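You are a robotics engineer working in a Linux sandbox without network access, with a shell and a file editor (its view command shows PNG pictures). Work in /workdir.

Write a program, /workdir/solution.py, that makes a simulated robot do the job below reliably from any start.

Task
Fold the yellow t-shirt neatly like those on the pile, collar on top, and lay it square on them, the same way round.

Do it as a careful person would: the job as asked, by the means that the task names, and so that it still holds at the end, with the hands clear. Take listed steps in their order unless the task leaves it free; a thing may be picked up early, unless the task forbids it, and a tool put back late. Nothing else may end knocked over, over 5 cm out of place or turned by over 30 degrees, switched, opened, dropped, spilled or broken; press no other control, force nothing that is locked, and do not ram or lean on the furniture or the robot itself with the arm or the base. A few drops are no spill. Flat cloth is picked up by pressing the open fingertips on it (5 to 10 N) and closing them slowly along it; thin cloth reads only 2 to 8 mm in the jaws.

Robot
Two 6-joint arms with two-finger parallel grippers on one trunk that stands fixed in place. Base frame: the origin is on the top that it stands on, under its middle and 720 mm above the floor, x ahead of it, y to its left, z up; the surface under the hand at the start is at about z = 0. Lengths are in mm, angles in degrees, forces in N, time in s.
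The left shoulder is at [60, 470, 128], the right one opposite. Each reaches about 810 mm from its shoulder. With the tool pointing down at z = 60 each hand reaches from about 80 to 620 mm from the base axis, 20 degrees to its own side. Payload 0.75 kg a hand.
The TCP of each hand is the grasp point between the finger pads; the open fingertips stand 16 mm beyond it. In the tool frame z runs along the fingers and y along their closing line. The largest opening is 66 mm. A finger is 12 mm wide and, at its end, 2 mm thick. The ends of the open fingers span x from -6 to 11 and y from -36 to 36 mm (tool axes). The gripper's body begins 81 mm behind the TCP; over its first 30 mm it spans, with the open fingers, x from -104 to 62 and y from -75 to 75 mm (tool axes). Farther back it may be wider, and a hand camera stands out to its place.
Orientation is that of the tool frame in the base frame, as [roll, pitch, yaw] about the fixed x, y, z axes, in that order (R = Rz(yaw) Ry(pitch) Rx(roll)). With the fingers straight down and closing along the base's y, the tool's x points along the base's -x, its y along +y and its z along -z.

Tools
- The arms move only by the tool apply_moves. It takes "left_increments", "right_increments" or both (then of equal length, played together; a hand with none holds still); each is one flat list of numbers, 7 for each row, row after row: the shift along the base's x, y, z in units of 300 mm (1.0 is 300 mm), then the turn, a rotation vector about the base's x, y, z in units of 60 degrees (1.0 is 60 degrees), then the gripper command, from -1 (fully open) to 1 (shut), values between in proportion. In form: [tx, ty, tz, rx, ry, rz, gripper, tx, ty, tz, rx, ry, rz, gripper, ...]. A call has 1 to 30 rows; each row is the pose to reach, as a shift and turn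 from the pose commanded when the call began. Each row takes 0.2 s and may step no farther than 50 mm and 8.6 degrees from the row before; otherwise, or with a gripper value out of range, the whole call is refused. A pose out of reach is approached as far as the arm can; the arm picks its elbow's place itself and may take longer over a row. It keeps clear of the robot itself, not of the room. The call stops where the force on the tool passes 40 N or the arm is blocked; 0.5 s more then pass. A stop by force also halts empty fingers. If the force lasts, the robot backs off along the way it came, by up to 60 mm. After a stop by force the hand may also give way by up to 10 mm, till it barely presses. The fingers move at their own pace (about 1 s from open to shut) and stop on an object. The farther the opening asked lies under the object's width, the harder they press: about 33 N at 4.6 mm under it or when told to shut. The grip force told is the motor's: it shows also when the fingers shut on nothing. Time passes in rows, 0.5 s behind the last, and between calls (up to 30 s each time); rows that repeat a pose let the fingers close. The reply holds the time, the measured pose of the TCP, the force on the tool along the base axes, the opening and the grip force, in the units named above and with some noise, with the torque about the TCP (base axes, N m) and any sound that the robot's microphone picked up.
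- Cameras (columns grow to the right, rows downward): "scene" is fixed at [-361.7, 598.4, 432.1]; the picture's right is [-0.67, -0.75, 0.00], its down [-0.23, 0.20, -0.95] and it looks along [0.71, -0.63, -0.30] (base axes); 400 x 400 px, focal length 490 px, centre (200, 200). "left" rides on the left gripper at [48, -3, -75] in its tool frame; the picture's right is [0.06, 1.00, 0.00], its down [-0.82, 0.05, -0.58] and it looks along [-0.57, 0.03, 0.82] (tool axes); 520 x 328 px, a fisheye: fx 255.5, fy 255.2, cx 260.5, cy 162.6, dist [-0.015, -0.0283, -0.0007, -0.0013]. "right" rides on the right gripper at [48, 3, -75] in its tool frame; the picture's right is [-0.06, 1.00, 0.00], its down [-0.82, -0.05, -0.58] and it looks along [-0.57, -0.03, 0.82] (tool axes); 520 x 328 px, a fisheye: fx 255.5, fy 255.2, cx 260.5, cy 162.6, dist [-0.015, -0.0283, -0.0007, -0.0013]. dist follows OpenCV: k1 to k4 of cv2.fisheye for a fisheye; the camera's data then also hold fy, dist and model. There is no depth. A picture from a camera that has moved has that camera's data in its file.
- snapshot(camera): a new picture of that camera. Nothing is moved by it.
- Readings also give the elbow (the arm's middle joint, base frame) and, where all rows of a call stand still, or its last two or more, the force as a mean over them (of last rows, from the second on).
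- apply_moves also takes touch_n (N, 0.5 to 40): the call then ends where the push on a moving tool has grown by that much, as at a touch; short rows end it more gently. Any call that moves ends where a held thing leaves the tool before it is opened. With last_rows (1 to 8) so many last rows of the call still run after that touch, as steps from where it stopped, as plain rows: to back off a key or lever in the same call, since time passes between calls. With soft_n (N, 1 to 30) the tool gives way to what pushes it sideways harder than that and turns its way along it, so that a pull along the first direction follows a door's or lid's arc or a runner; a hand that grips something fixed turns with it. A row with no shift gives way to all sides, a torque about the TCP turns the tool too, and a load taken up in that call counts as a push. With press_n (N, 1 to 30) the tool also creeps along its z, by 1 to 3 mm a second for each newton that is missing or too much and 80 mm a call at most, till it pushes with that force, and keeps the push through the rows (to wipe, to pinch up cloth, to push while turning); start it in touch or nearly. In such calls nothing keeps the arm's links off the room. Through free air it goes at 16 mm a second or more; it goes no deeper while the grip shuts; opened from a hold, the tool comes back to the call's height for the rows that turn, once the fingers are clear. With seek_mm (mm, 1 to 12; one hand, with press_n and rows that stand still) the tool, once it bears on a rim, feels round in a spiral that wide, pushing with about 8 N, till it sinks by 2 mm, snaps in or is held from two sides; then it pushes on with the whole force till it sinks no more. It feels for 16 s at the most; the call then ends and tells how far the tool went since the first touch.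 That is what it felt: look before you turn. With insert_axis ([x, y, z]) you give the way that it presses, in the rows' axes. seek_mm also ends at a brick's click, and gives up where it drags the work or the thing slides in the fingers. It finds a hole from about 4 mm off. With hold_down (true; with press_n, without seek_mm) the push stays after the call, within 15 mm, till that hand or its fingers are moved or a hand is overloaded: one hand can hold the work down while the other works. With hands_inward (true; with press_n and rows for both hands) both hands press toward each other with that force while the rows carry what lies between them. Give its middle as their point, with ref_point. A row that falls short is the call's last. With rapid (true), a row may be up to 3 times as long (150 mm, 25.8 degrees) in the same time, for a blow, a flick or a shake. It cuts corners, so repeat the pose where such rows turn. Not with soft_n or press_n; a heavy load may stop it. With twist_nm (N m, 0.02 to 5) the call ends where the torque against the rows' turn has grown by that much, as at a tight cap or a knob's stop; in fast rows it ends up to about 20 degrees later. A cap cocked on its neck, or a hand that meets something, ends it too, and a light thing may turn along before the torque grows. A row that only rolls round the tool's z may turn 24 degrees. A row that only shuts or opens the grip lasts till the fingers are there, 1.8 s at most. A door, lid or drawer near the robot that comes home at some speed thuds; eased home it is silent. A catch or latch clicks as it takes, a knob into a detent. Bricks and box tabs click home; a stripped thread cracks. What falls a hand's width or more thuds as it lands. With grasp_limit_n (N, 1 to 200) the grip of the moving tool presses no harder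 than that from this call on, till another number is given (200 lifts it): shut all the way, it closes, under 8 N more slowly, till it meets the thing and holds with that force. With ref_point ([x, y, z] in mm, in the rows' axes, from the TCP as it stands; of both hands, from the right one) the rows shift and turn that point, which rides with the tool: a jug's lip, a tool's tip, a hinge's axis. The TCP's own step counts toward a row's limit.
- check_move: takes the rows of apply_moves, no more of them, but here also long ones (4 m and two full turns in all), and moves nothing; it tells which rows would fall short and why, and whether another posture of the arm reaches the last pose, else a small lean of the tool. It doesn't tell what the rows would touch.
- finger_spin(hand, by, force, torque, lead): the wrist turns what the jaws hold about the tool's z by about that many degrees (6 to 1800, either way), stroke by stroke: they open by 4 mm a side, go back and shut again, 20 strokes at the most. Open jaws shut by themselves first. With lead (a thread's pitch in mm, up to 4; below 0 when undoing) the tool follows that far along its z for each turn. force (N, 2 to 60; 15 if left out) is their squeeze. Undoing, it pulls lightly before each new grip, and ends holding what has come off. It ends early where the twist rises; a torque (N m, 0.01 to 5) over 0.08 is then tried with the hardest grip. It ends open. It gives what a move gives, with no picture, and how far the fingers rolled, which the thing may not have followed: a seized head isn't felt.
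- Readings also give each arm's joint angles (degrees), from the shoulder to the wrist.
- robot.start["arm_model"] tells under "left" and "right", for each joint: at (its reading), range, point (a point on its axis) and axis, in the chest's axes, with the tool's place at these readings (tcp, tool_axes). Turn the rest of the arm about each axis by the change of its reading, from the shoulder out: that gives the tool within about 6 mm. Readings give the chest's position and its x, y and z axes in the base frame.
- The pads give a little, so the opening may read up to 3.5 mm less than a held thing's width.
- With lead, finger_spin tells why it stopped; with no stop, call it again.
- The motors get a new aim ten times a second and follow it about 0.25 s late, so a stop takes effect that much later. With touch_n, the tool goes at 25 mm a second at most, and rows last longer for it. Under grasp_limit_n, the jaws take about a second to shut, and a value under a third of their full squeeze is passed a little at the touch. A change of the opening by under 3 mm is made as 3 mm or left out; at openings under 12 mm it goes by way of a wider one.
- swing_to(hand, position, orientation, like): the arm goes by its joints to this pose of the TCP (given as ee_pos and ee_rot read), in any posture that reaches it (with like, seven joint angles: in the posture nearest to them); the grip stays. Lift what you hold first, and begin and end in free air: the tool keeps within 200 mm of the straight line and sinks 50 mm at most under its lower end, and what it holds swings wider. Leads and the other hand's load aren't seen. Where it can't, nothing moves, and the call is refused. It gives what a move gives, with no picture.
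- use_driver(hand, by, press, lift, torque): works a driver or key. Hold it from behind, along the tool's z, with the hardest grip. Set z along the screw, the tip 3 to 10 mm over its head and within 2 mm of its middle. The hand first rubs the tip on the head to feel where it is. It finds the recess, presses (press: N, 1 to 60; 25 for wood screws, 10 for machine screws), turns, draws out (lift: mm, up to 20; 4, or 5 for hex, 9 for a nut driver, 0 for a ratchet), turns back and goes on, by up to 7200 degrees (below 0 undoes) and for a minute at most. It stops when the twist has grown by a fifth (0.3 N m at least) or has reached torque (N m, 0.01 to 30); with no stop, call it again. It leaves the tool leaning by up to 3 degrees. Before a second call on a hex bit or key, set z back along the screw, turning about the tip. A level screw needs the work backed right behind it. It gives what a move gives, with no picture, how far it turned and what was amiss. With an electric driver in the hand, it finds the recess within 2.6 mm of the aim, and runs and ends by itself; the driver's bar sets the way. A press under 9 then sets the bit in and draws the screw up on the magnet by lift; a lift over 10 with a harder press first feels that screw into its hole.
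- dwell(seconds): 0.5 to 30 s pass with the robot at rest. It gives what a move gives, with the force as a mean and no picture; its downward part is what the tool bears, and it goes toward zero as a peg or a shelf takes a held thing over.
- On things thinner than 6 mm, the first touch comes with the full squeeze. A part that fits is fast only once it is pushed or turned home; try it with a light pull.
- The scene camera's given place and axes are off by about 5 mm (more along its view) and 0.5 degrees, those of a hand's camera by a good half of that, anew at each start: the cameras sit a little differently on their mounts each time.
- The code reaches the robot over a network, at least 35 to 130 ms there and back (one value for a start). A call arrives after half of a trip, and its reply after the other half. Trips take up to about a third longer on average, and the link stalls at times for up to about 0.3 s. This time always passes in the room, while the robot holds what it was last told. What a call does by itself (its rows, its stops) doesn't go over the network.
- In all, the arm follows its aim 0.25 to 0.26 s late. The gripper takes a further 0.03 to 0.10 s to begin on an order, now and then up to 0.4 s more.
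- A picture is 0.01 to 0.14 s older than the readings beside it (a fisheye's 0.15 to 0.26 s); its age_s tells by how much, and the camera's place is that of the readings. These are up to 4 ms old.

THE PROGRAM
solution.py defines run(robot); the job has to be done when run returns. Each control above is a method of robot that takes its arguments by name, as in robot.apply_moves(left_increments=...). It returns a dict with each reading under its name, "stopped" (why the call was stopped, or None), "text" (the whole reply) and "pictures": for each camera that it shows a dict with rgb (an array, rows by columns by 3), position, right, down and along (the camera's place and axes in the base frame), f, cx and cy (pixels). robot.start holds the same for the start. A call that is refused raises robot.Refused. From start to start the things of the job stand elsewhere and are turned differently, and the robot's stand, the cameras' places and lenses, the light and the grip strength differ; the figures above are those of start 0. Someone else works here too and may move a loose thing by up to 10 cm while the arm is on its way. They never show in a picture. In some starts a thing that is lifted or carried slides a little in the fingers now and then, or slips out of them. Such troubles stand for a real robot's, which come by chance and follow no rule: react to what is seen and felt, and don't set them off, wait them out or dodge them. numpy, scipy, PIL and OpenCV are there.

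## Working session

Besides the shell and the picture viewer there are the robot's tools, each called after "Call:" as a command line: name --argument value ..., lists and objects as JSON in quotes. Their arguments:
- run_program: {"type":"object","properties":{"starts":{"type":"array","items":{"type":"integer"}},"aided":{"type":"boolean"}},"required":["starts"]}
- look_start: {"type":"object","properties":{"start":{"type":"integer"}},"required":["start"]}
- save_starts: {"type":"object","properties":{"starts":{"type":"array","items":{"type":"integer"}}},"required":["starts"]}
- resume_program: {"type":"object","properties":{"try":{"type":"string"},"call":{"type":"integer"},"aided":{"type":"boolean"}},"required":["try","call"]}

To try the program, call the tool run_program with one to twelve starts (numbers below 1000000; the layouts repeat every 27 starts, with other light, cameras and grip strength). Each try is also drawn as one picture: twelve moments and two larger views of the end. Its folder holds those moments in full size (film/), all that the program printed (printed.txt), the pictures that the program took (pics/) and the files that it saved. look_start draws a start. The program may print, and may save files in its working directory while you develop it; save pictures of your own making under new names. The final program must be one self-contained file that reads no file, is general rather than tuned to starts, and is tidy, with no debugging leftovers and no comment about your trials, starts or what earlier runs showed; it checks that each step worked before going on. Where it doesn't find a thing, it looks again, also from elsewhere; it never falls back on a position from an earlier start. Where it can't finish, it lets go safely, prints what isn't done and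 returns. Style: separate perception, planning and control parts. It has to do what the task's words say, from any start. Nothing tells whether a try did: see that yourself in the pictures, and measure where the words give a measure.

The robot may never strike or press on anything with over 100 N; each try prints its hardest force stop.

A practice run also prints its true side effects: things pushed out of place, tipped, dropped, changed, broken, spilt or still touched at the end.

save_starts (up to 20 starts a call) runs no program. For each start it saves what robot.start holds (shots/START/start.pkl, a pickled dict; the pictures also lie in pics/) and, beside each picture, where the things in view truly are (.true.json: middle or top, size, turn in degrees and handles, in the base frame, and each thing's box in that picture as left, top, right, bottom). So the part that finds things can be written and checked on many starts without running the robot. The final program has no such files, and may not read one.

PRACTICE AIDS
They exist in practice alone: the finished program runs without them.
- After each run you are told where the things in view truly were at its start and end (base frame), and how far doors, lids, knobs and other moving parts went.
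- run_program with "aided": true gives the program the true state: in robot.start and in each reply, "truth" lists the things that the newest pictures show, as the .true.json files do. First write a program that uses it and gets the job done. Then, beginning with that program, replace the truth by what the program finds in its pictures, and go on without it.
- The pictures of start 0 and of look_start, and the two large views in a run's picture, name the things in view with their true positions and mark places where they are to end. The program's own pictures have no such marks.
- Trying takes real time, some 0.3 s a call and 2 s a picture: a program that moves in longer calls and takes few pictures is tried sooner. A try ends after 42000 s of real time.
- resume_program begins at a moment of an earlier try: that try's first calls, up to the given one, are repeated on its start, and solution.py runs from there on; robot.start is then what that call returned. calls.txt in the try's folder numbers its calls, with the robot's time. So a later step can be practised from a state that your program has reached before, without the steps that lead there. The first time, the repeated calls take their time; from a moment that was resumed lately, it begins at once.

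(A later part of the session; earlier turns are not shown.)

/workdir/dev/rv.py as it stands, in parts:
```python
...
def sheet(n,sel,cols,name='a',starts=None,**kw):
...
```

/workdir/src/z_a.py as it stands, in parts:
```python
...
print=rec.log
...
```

```bash
cd /workdir && cat dev/dry.py dev/sim.py dev/rec.py dev/rv.py dev/ed.py dev/build.py; ls; ls runs 2>/dev/null | tail -5; ls pics | tail -30
```

```text
from sim import *
from t1 import mosaic,px
import traceback
def dry(i,variant=(1,True),noise=(8,8,2),pics=None):
    R=Sim(i); rng=np.random.default_rng(i)
    Job.FOLD_END,Job.TWO_HANDS=variant
    job=Job(R); last={}
    for name in ('drag','lay_by_hem','lay_by_ends','fold_side','fold_half','stack'):
        def wrapit(name,f):
            def g(*a,**k):
                last['name']=name; return f(*a,**k)
            setattr(job,name,g)
        wrapit(name,getattr(job,name))
    carry=job.hands.carry
    def c(plan,height):
        last['plan']=plan; carry(plan,height)
    look=job.look
    def lk(h):
        last['outline']=look(h); return last['outline']
    job.look=lk
    job.hands.carry=c
    for k in range(10):
        t=time.time(); t0,a0=R.t,R.awake; last.clear()
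        try: done=job.step()
        except Setback as e: print(i,'setback',last.get('name'),e); break
        n=last.get('name')
        if 'plan' in last:
            d=''
            for h,p in last['plan'].paths.items():
                q=job.hands.arms[h].joints(*p); ln=np.degrees(np.arccos(np.clip(-p.tools[:,2,2],-1,1)))
                d+=f' {h[0]} lean {ln[0]:.0f}/{ln.max():.0f}/{ln[last["plan"].rests[-2]]:.0f} spin {q[0,5]:.0f}>{q[-1,5]:.0f}'
            print(i,n,f'cpu {time.time()-t:.1f} sim {R.t-t0:.1f} awake {R.awake-a0:.1f}',d)
            if pics is not None:
                im=mosaic(last['outline'].views,3)
                for h,p in last['plan'].paths.items():
                    col=(255,0,0) if h=='left' else (0,0,255)
                    cv2.polylines(im,[np.array([px(x[:2]) for x in p.tips])],False,col)
                    for r in last['plan'].rests[:-1]:
                        a=p.tips[r,:2]; y=p.tools[r][:2,1]; x=p.tools[r][:2,0]; cv2.line(im,px(a-23*y),px(a+23*y),(255,255,255),2); cv2.line(im,px(a),px(a+25*x),(0,0,0))
                pics.append(im[30:,60:-60])
        if n=='drag':
            a=job.dragged; tw=heading(a-[260,-10])
            R.poly=[Box(a,tw,0,0).place(np.array([[0,14],[25,-20],[60,-200],[150,-290],[30,-440],[-50,-430],[-70,-250],[-25,-20]]))]
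        elif n=='lay_by_ends':
            P=last['plan'].paths; a,b=[P[h].tips[-1,:2] for h in HANDS]
            R.set_shape(Shape((a+b)/2-[108,0]+rng.normal(size=2)*noise[:2],rng.normal()*noise[2],[(90,100)]))
        elif n=='lay_by_hem':
            p=job.placement; R.set_shape(Shape(p.frame.centre+rng.normal(size=2)*noise[:2],p.frame.heading+rng.normal()*noise[2]))
        elif n in('fold_side','fold_half'): R.set_shape(job.expected[0])
        elif n=='stack':
            b=R.pile; R.poly=[b.place(np.array([[1,1],[1,-1],[-1,-1],[-1,1]])*[b.width/2,b.length/2])]; R.z=R.top+5; R.neck=b
        if done: break
    print(i,'total sim',round(R.t),'awake',round(R.awake))
    return R,job
if __name__=='__main__':
    pics=[]
    dry(int(sys.argv[1]),eval(sys.argv[2]),pics=pics); save(tile(pics,3),'a')
"""rendering stand-in for dry runs: perfect kinematics, paper-like shirt set by the harness"""
import sys,pickle,json,time,copy; sys.path.insert(0,'/workdir/dev')
from core import *
import core
from cam import rays,tile,save
np.set_printoptions(precision=1,suppress=True,linewidth=200)
def full(h,q):
    s=-SIDE[h]; q=q*[s,1,1,s,1,s]; return list(np.insert(q,2,0.))
class Sim:
    class Refused(Exception): pass
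    def __init__(s,i):
        s.start=pickle.load(open(f'/workdir/shots/{i}/start.pkl','rb'))
        arms,V,s.pile,s.top,s.walls=pickle.load(open(f'/tmp/cal_{i}.pkl','rb'))
        s.mount={v.arm.hand:v for v in V[:2]}
        s.poly=[Outline(V,3.).points]; s.z=3.; s.neck=None
        rng=np.random.default_rng(i); s.tex=blur(rng.normal(size=(700,900)),2.); s.tex/=s.tex.std()
        s.q={h:np.delete(s.start[h+'_joint angles'],2)*[-SIDE[h],1,1,-SIDE[h],1,-SIDE[h]] for h in HANDS}
        s.cmd={h:(tcp(forward(h,s.q[h])),forward(h,s.q[h]).tool) for h in HANDS}; s.w={h:66. for h in HANDS}; s.t=0; s.arm={h:Arm(h) for h in HANDS}
        s.room=Room(); s.room.walls=s.walls; s.room.pile,s.room.pile_top=s.pile,s.top
        s.trace=[]; s.awake=0
        uv=np.moveaxis(np.mgrid[0:328,0:520],0,-1)[...,::-1]
        s.rays={h:rays({**v.picture,'right':[1,0,0],'down':[0,1,0],'along':[0,0,1]},uv) for h,v in s.mount.items()}
        s.fing={h:np.all([~v.open for v in V if v.arm.hand==h],0) for h in HANDS}
    def reply(s):
        r={'stopped':None,'text':'','time_s':round(s.t,1),'pictures':{}}
        for h in HANDS: r[h+'_joint angles']=full(h,s.q[h]); r[h+'_grip_width']=s.w[h]; r[h+'_wrist_force']=[0,0,0]; r[h+'_ee_pos']=list(tcp(forward(h,s.q[h])))
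        return r
    def apply_moves(s,**a):
        M={h:np.array(a[h+'_increments']).reshape(-1,7) for h in HANDS if h+'_increments' in a}
        n=len(next(iter(M.values()))); assert 1<=n<=30 and all(len(m)==n for m in M.values()); o=dict(s.cmd)
        worst=99; mg=99
        for k in range(n):
            for h,m in M.items():
                p=o[h][0]+m[k,:3]*300; R=rotation(m[k,3:6]*60)@o[h][1]
                assert length(p-s.cmd[h][0])<50 and length(rotation_between(s.cmd[h][1],R))<8.6,(length(p-s.cmd[h][0]),length(rotation_between(s.cmd[h][1],R)))
                assert -1<=m[k,6]<=1
                s.cmd[h]=(p,R); tip=p+16*R[:,2]; tip[2]=max(tip[2],s.room.surface(tip[:2])-1)
                s.q[h]=inverse(h,tip,R); w=33*(1-m[k,6]); s.w[h]=max(w,4.)
                if s.t>3: mg=min(mg,joint_margin(s.q[h]))
            B=[balls(forward(h,s.q[h])) for h in HANDS]
            worst=min(worst,gap_between(*B),*(s.room.clearance(b)+10 for b in B))
            s.trace.append((s.t,{h:forward(h,s.q[h]) for h in HANDS},dict(s.w)))
        dt=.2*n+.6; s.t+=dt
        if min(s.w.values())<60: s.awake+=dt
        if worst<0 or mg<-3: print(f'   !! t={s.t:.1f} clearance {worst:.0f} margin {mg:.0f}')
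        return s.reply()
    def swing_to(s,**a): s.t+=1; return s.reply()
    def snapshot(s,camera):
        if camera=='scene': return {'pictures':{}}
        v=s.mount[camera]; rd=forward(camera,s.q[camera]); tr=s.arm[camera].links(s.q[camera])
        pic={**v.picture,'position':rd.tip+rd.tool@v.mount_place}
        pic['right'],pic['down'],pic['along']=v.mount_axes@rd.tool.T
        P=tr.tip+tr.tool@v.mount_place; D=s.rays[camera]@(v.mount_axes@tr.tool.T); D[...,2]=np.minimum(D[...,2],-1e-3)
        at=lambda z:(P+D*((z-P[2])/D[...,2])[...,None])[...,:2]
        G=at(0); im=np.array([110,150,120.])*(1+.03*lookup(s.tex,(G+[400,900])/2))[...,None]
        im[(s.room.wall_distance(G[::4,::4])<0).repeat(4,0).repeat(4,1)]=200
        def neck(B,G,top):
            L=B.local(G); return (np.abs(L[...,0])<50)&(np.abs(L[...,1]-top+62-42*np.abs(L[...,0]/58)**2.6)<2.5)
        G=at(s.top-10); im[s.pile.distance(G)<0]=[200,90,80]; G=at(s.top); im[neck(s.pile,G,s.pile.length/2)]=[150,65,60]
        m=np.zeros((420,512),np.uint8)
        for p in s.poly:
            cv2.fillPoly(m,[(to_cells(p)[:,::-1]*16).astype(np.int32)],1,shift=4) if p.dtype!=bool else np.copyto(m,1,where=p)
        G=at(s.z); im[lookup(m.astype(float),to_cells(G))>.5]=[215,165,50]
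        if s.neck is not None: im[neck(s.neck,at(s.z+10),s.neck.length/2)]=[160,120,35]
        im[s.fing[camera]]=45
        pic['rgb']=np.clip(im+np.random.normal(0,1.5,im.shape),0,255).astype(np.uint8); s.t+=.1
        return {'pictures':{camera:pic}}
    def set_shape(s,shape): s.poly=[shape.distance(GRID,SHIRT)<0]; s.z=3+1.5*len(shape.folds)
"""practice-only recorder: wraps the robot, logs calls, pictures and truth"""
import pickle,time,json,builtins,numpy as np
np.set_printoptions(precision=1,suppress=True,linewidth=200)
def log(*a):
    with open('log.txt','a') as f: builtins.print(*a,file=f)
def dump(x):
    with open('rec.pkl','ab') as f: pickle.dump(x,f)
def load(run):
    L=[]
    with open(run+'/rec.pkl','rb') as f:
        while True:
            try: L.append(pickle.load(f))
            except EOFError: return L
def layout(robot):
    p=np.array(robot.start['left_ee_pos']+robot.start['right_ee_pos'])
    P=[pickle.load(open(f'/workdir/shots/{i}/start.pkl','rb')) for i in range(27)]
    return int(np.argmin([np.abs(np.array(s['left_ee_pos']+s['right_ee_pos'])-p).sum() for s in P]))
class Rec:
    def __init__(s,robot):
        s.r=robot; s.start=robot.start; s.Refused=robot.Refused; s.n=0; s.t0=time.time(); s.Y=None; s.tag=''; s.shut=False
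    def note(s,name,a,r):
        s.n+=1
        for t in r.get('truth') or []:
            if t['name'][0]=='y': s.Y=t
        dump(dict(kind='call',n=s.n,name=name,args=a,tag=s.tag,reply={k:v for k,v in r.items() if k!='pictures' or name=='snapshot'}))
    def __getattr__(s,name):
        def f(**a):
            t=time.time(); r=getattr(s.r,name)(**a); s.note(name,a,r)
            if name=='apply_moves':
                H=[h for h in('left','right') if h+'_increments' in a]
                g=[a[h+'_increments'][-1] for h in H]
                if max(g)>-.99 or r['stopped'] or 'reach' in r['text']:
                    log(f"  [{s.n}] t={r['time_s']} real {time.time()-t:.0f}",*[f"{h[0]} {np.array(r[h+'_ee_pos'])} F{np.array(r[h+'_wrist_force'])} w{r[h+'_grip_width']}" for h in H],r['stopped'] or '',*[f'{k}:{v}' for k,v in r.items() if 'reach' in k or 'sound' in k])
                shut=max(g)>.99
                if shut or s.shut: s.snapshot(camera='scene')
                s.shut=shut
            return r
        return f
"""viewer for recorded runs"""
import sys,glob; sys.path.insert(0,'/workdir/dev')
from core import *
import rec
from cam import tile,save
from t1 import jr
def looks(run):
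    """list of (look record, views, tag of the step before, tag of the step after, plan after)"""
    L=rec.load(run); out=[]; snaps=[]; read=None; tag='start'
    for e in L:
        if e['kind']=='call':
            if e['name']=='snapshot':
                c=e['args']['camera']
                if c!='scene': snaps.append((c,e['reply']['pictures'][c],read))
            else: read=e['reply']
        elif e['kind']=='look':
            out.append(dict(e,snaps=snaps[-e['nviews']:],before=tag,plans=[]))
        elif e['kind']=='plan':
            tag=e['tag']
            if out: out[-1]['plans'].append(e)
    return out
def views(k):
    if 'V' not in k:
        arms={h:Arm(h) for h in HANDS}
        for h in HANDS: arms[h].errors=k['errors'][h]
        k['V']=[View(arms[c],p,jr(c,r)) for c,p,r in k['snaps']]
        for v,p in zip(k['V'],k['play']): v.play=p
    return k['V']
class Top:
    def __init__(s,V,h=3,x=(80,680),y=(-250,430),res=2.,power=2):
        s.x,s.y,s.res=x,y,res
        X,Y=np.meshgrid(np.arange(x[1],x[0],-res),np.arange(y[1],y[0],-res),indexing='ij'); P=at_height(np.stack([X,Y],-1),h); acc=0;tot=0
        for v in V:
            rgb,o=v.sample(P,v.picture['rgb'],v.open); w=(v.weight(P)**power*(o>.99))[...,None]; acc=acc+rgb*w; tot=tot+w
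        s.im=np.ascontiguousarray((acc/(tot+1e-30)).astype(np.uint8))
    def px(s,p): return (int(round((s.y[1]-p[1])/s.res)),int(round((s.x[1]-p[0])/s.res)))
    def truth(s,T):
        for p,t in zip(T['own_corners']+[T['neck']],'0123n'):
            cv2.circle(s.im,s.px(p),2,(255,0,255)); cv2.putText(s.im,t,s.px(np.array(p[:2])-[0,6]),0,.4,(0,0,255))
    def text(s,t): cv2.putText(s.im,t,(3,12),0,.4,(255,255,255))
    def plan(s,e):
        for h,(tips,tools) in e['paths'].items():
            a=tips[0,:2]; y=tools[0][:2,1]; cv2.line(s.im,s.px(a-23*y),s.px(a+23*y),(255,0,0) if h=='left' else (0,0,255),1)
    def poly(s,P,col=(255,255,255),closed=True): cv2.polylines(s.im,[np.array([s.px(p) for p in P])],closed,col)
def scenes(run,lo=0,hi=999):
    return [(e['n'],e['tag'],e['reply']['pictures']['scene']['rgb']) for e in rec.load(run) if e['kind']=='call' and e['name']=='snapshot' and e['args']['camera']=='scene' and lo<=e['n']<=hi]
def runs(n): return sorted(glob.glob(f'/workdir/runs/{n:03d}_*'),key=lambda r:int(r.split('start')[1]))
def sheet(n,sel,cols,name='a',starts=None,**kw):
    ims=[]
    for r in runs(n):
        if starts and int(r.split('start')[1]) not in starts: continue
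        for i,k in enumerate(looks(r)):
            if sel(i,k):
                t=Top(views(k),k['height'],**kw)
                if k['truth']: t.truth(k['truth'])
                t.text(f"{r.split('start')[1]}#{i} {k['before']}")
                for e in k['plans']: t.plan(e)
                ims.append(t.im)
    save(tile(ims,cols),name); return len(ims)
def hovers(run):
    """(plan, hand, view, truth, look) of the close looks"""
    L=rec.load(run); out=[]; plan=None; left=[]; K=iter(looks(run))
    for e in L:
        if e['kind']=='look': k=next(K)
        elif e['kind']=='plan': plan=e; left=list(e['paths'])
        elif e['kind']=='call':
            if e['name']!='snapshot':
                read=e['reply']
                if any(v[-1]>.99 for n,v in e['args'].items() if 'increments' in n): left=[]
            elif e['args']['camera'] in left:
                h=e['args']['camera']; a=Arm(h); a.errors=k['errors'][h]; left.remove(h)
                out.append((plan,h,View(a,e['reply']['pictures'][h],jr(h,read)),k['truth'],k))
    return out
def edit(p,pairs):
    p='/workdir/src/'+p; s=open(p).read()
    for a,b in pairs:
        if isinstance(a,tuple):
            i=s.index(a[0]); j=s.index(a[1],i) if a[1] else len(s); s=s[:i]+b+s[j:]
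        else:
            assert a in s,a; s=s.replace(a,b)
    open(p,'w').write(s)
import glob,sys
src=''.join(open(f).read() for f in sorted(glob.glob('/workdir/src/[a-y]_*.py')))
open('/workdir/dev/core.py','w').write(src)
if len(sys.argv)>1:
    open('/workdir/solution.py','w').write(src+(open('/workdir/src/z_'+sys.argv[1]+'.py').read() if sys.argv[1]!='final' else ''))
dev
pics
runs
shots
solution.py
src
start0
018_start22
018_start3
018_start4
018_start5
018_start6
a.png
b.png
m.png
scenes.png
```

View /workdir/start0/pics/000_scene.png

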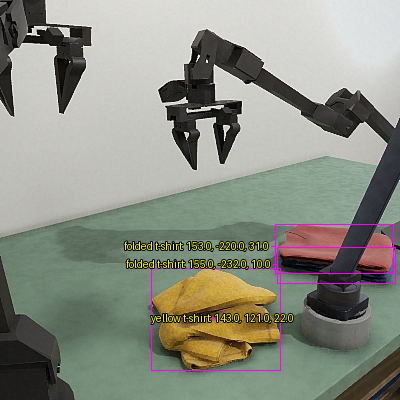

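```bash
cd /workdir/dev && python3 -c "
from rv import *
print(sheet(18,lambda i,k:True,3,starts=[6],res=1.6,x=(-60,680),y=(-360,430)))
"; grep -v '^  \[' ../runs/018_start6/log.txt | cut -c1-220 | grep -v truth | head -60
```

```text
13
layout 6 -1 True
STEP drag call 54 real 266
  shift [-1.7 -0.5]
STEP lay_by_ends call 87 real 1402
  shift [0.3 0.9]
  shift [-2.1  1.2]
STEP lay_by_hem call 121 real 2013
  shift [ 0.7 -0. ]
  shift [0.4 1.9]
 expected misfit 12.3 -> 4.0 Box(centre=array([387.,  71.]), heading=np.float64(119.44470362907485), width=0.0, length=0.0) []
 shape 4.0 Box(centre=array([387.,  71.]), heading=np.float64(119.44470362907485), width=0.0, length=0.0) []
 seam 0.009764463183490493
STEP fold_side call 143 real 2515
  shift [1.9 0.3]
  shift [-0.1 -2.9]
 expected misfit 13.1 -> 5.3 Box(centre=array([389.6,  75. ]), heading=np.float64(118.82023544714002), width=0.0, length=0.0) [-0.6 59.8]
 expected misfit 43.6 -> 30.1 Box(centre=array([326.5,  37.9]), heading=np.float64(122.99210335280537), width=0.0, length=0.0) []
 forced
STEP fold_side call 164 real 2847
  shift [-0.8 -3.4]
  shift [-5.2 -4.7]
 expected misfit 10.8 -> 4.3 Box(centre=array([383.4,  66.9]), heading=np.float64(114.30446226649062), width=0.0, length=0.0) [  1.7  68.  179.6  65.6]
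 expected misfit 40.7 -> 7.7 Box(centre=array([455.8, 100.1]), heading=np.float64(114.8432880587239), width=0.0, length=0.0) [0. 0.]
 forced
STEP fold_half call 184 real 3124
SETBACK the hands cannot reach the shirt as it lies
 expected misfit 70.9 -> 2.2 Box(centre=array([ 476.8, -310.3]), heading=np.float64(109.25286954244704), width=0.0, length=0.0) [  -4.4  114.2  178.1   21.1  -88.8 -179.6]
 expected misfit 4.3 -> 4.2 Box(centre=array([376.6,  63.6]), heading=np.float64(114.1664684650047), width=0.0, length=0.0) [  1.9  75.1 179.9  58.3]
 shape 4.2 Box(centre=array([376.6,  63.6]), heading=np.float64(114.1664684650047), width=0.0, length=0.0) [  1.9  75.1 179.9  58.3]
STEP fold_half call 194 real 3159
SETBACK the hands cannot reach the shirt as it lies
 expected misfit 70.9 -> 6.6 Box(centre=array([ 297.4, -197.8]), heading=np.float64(64.52723706283443), width=0.0, length=0.0) [ -20.1  141.8  171.3    5.8  -72.9 -106.4]
 expected misfit 4.3 -> 4.3 Box(centre=array([376.5,  63.6]), heading=np.float64(114.07861397103072), width=0.0, length=0.0) [  2.   75.1 180.   58.3]
 shape 4.3 Box(centre=array([376.5,  63.6]), heading=np.float64(114.07861397103072), width=0.0, length=0.0) [  2.   75.1 180.   58.3]
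STEP fold_half call 204 real 3189
SETBACK the hands cannot reach the shirt as it lies
 expected misfit 70.7 -> 6.6 Box(centre=array([ 408.3, -308.6]), heading=np.float64(94.63213359714098), width=0.0, length=0.0) [  74.3  392.7  180.     0.1  -79.5 -164.9]
 expected misfit 4.4 -> 4.3 Box(centre=array([374.6,  63. ]), heading=np.float64(113.86734783274882), width=0.0, length=0.0) [  2.5  77.3 180.   56.5]
 shape 4.3 Box(centre=array([374.6,  63. ]), heading=np.float64(113.86734783274882), width=0.0, length=0.0) [  2.5  77.3 180.   56.5]
STEP fold_half call 214 real 3224
SETBACK the hands cannot reach the shirt as it lies
 expected misfit 71.8 -> 14.8 Box(centre=array([275. ,  -2.6]), heading=np.float64(129.23080091590742), width=0.0, length=0.0) [ -30.8  162.1  136.8    5.6 -159.7   30.8]
 expected misfit 4.5 -> 4.5 Box(centre=array([374.5,  62.7]), heading=np.float64(113.9852035490306), width=0.0, length=0.0) [  2.5  77.4 180.1  56.7]
 shape 4.5 Box(centre=array([374.5,  62.7]), heading=np.float64(113.9852035490306), width=0.0, length=0.0) [  2.5  77.4 180.1  56.7]
STEP fold_half call 224 real 3264
SETBACK the hands cannot reach the shirt as it lies
 expected misfit 70.9 -> 5.0 Box(centre=array([ 337.6, -266.7]), heading=np.float64(80.60994293277321), width=0.0, length=0.0) [ -24.9  136.1  173.2    7.5  -79.3 -141.1]
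 expected misfit 4.3 -> 4.3 Box(centre=array([374.8,  62.9]), heading=np.float64(113.96299383248311), width=0.0, length=0.0) [  2.3  77.  180.   56.7]
 shape 4.3 Box(centre=array([374.8,  62.9]), heading=np.float64(113.96299383248311), width=0.0, length=0.0) [  2.3  77.  180.   56.7]
STEP fold_half call 234 real 3302
SETBACK the hands cannot reach the shirt as it lies
 expected misfit 71.1 -> 4.7 Box(centre=array([ 260.3, -113.1]), heading=np.float64(11.084070176534969), width=0.0, length=0.0) [  4.8  70.1 176.4  14.2 -41.7 -79. ]
 expected misfit 4.1 -> 4.1 Box(centre=array([374.6,  62.8]), heading=np.float64(114.0046823365185), width=0.0, length=0.0) [  2.3  76.9 180.   56.8]
 shape 4.1 Box(centre=array([374.6,  62.8]), heading=np.float64(114.0046823365185), width=0.0, length=0.0) [  2.3  76.9 180.   56.8]
STEP fold_half call 244 real 3342
SETBACK the hands cannot reach the shirt as it lies
 expected misfit 71.0 -> 2.7 Box(centre=array([343.7,  38.1]), heading=np.float64(111.69577489235357), width=0.0, length=0.0) [ 24.3  39.1 182.7  19.9 -90.  195.1]
 expected misfit 4.3 -> 4.3 Box(centre=array([376.8,  63.5]), heading=np.float64(114.33000703680021), width=0.0, length=0.0) [  1.8  74.9 180.   58.7]
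 shape 4.3 Box(centre=array([376.8,  63.5]), heading=np.float64(114.33000703680021), width=0.0, length=0.0) [  1.8  74.9 180.   58.7]
STEP fold_half call 254 real 3387
```

```bash
cd /workdir/dev && python3 -c "
from rv import *
print(sheet(18,lambda i,k:i<6,3,starts=[6],res=1.5,x=(-60,680),y=(-360,430)))
"
```

```text
6
```

View /workdir/pics/a.png

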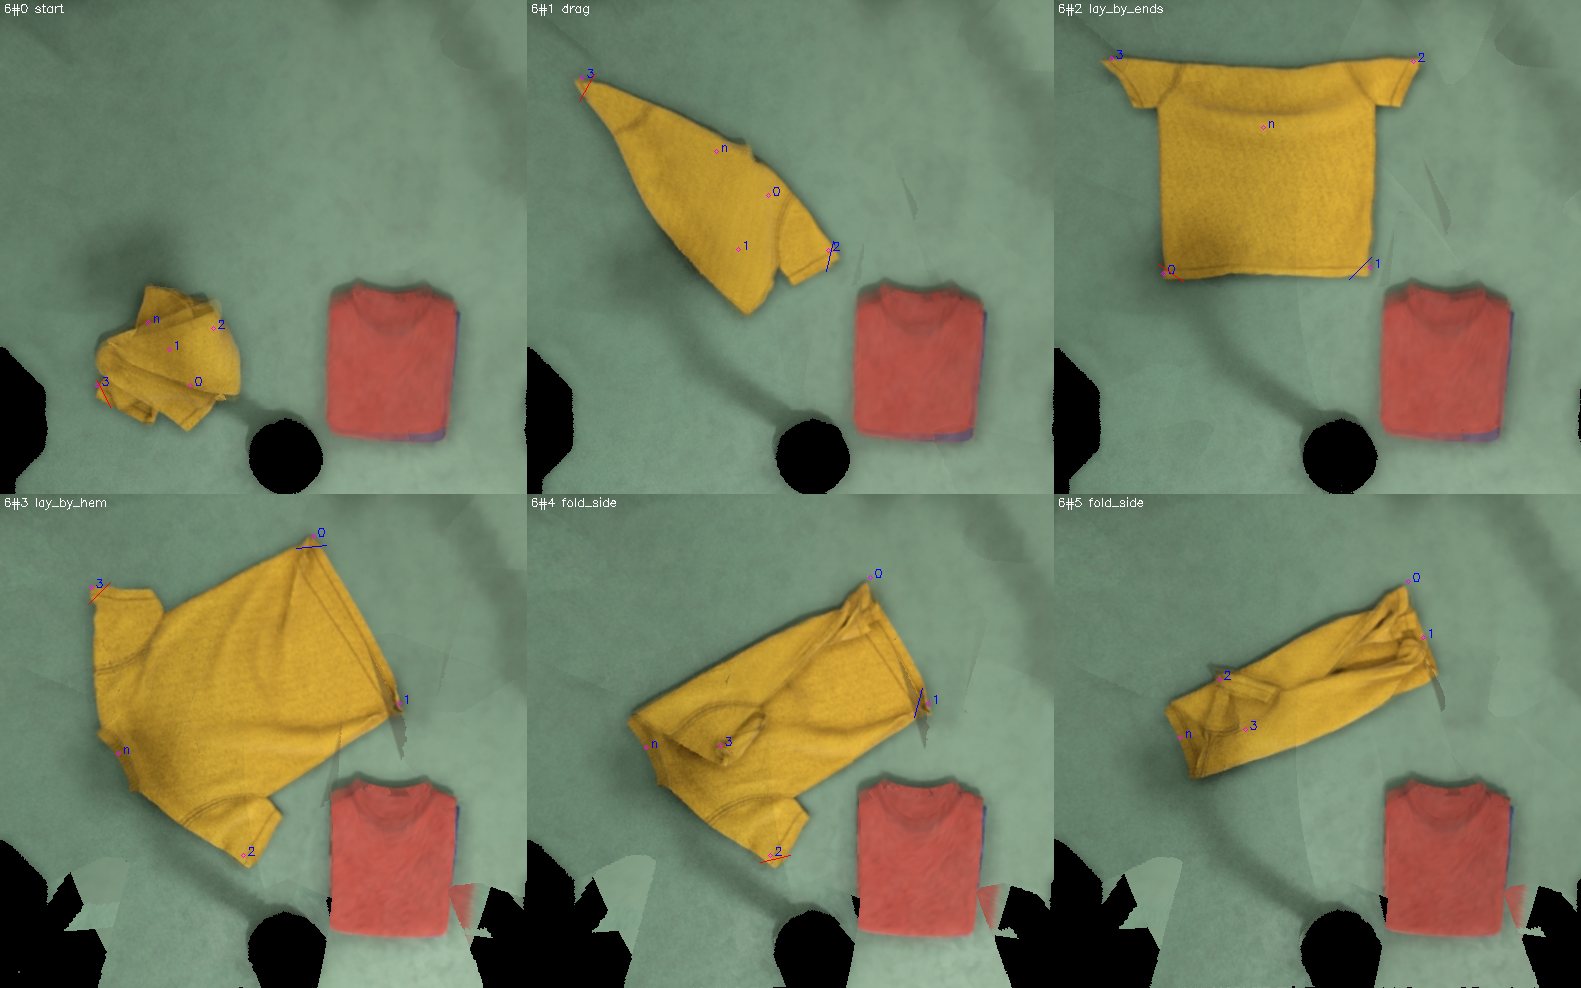

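```bash
cd /workdir/dev && python3 -c "
from rv import *
print(sheet(18,lambda i,k:i in(1,2),6,res=2.6,x=(60,700),y=(-260,480)))
print(sheet(18,lambda i,k:k['before']=='lay_by_hem',5,name='b',res=2.0,x=(60,700),y=(-260,420)))
"; cat /tmp/cov2.py
```

```text
22
27
import sys; sys.path.insert(0,'/workdir/dev')
from sim import *
from t1 import disp,px
R=Sim(0); job=Job(R); job.survey(); job.room.pile=None
A=job.views(LOOK)
v=copy.copy(A[0]); v.open=~R.fing['left']; v.play=v.play*0; v.arm=Arm('left')
P=at_height(np.moveaxis(np.mgrid[-120:301:10.,20:381:10.],0,-1),20.)
zone=(length(P[...,:2])>75)&(length(P[...,:2]-[60,470])>130)
base=vote(A,'yellow',P)[1]
pl=Planner({h:Arm(h) for h in HANDS},job.room); C=[]
for x in range(-100,361,40):
  for y in range(100,341,40):
    for z in (220,280,340):
      for lean in (0,12,25):
        for spin in (-160,-120,-90,-45,0,45,90,125,160):
            tip,tool=view_pose('left',(x,y,z),lean,spin)
            q=v.arm.joints(tip,tool)
            if joint_margin(q)<3 or job.room.clearance(pl.balls('left',q))<25 or pl.balls('left',q)[:,1].min()<70: continue
            v.joints=q; w=v.weight(P)*(v.sample(P,v.open)[0]>.99); C.append((((x,y,z),lean,spin),w,q))
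print(len(C))
def score(w): return np.mean(1/(w[zone]+.1))
W=base
for k in range(3):
    C.sort(key=lambda c:score(W+c[1])); print([ (c[0],round(score(W+c[1]),2)) for c in C[:4]],C[0][2]); W=W+C[0][1]; print(np.percentile(W[zone],[0,2,10,50]).round(2).tolist())
```

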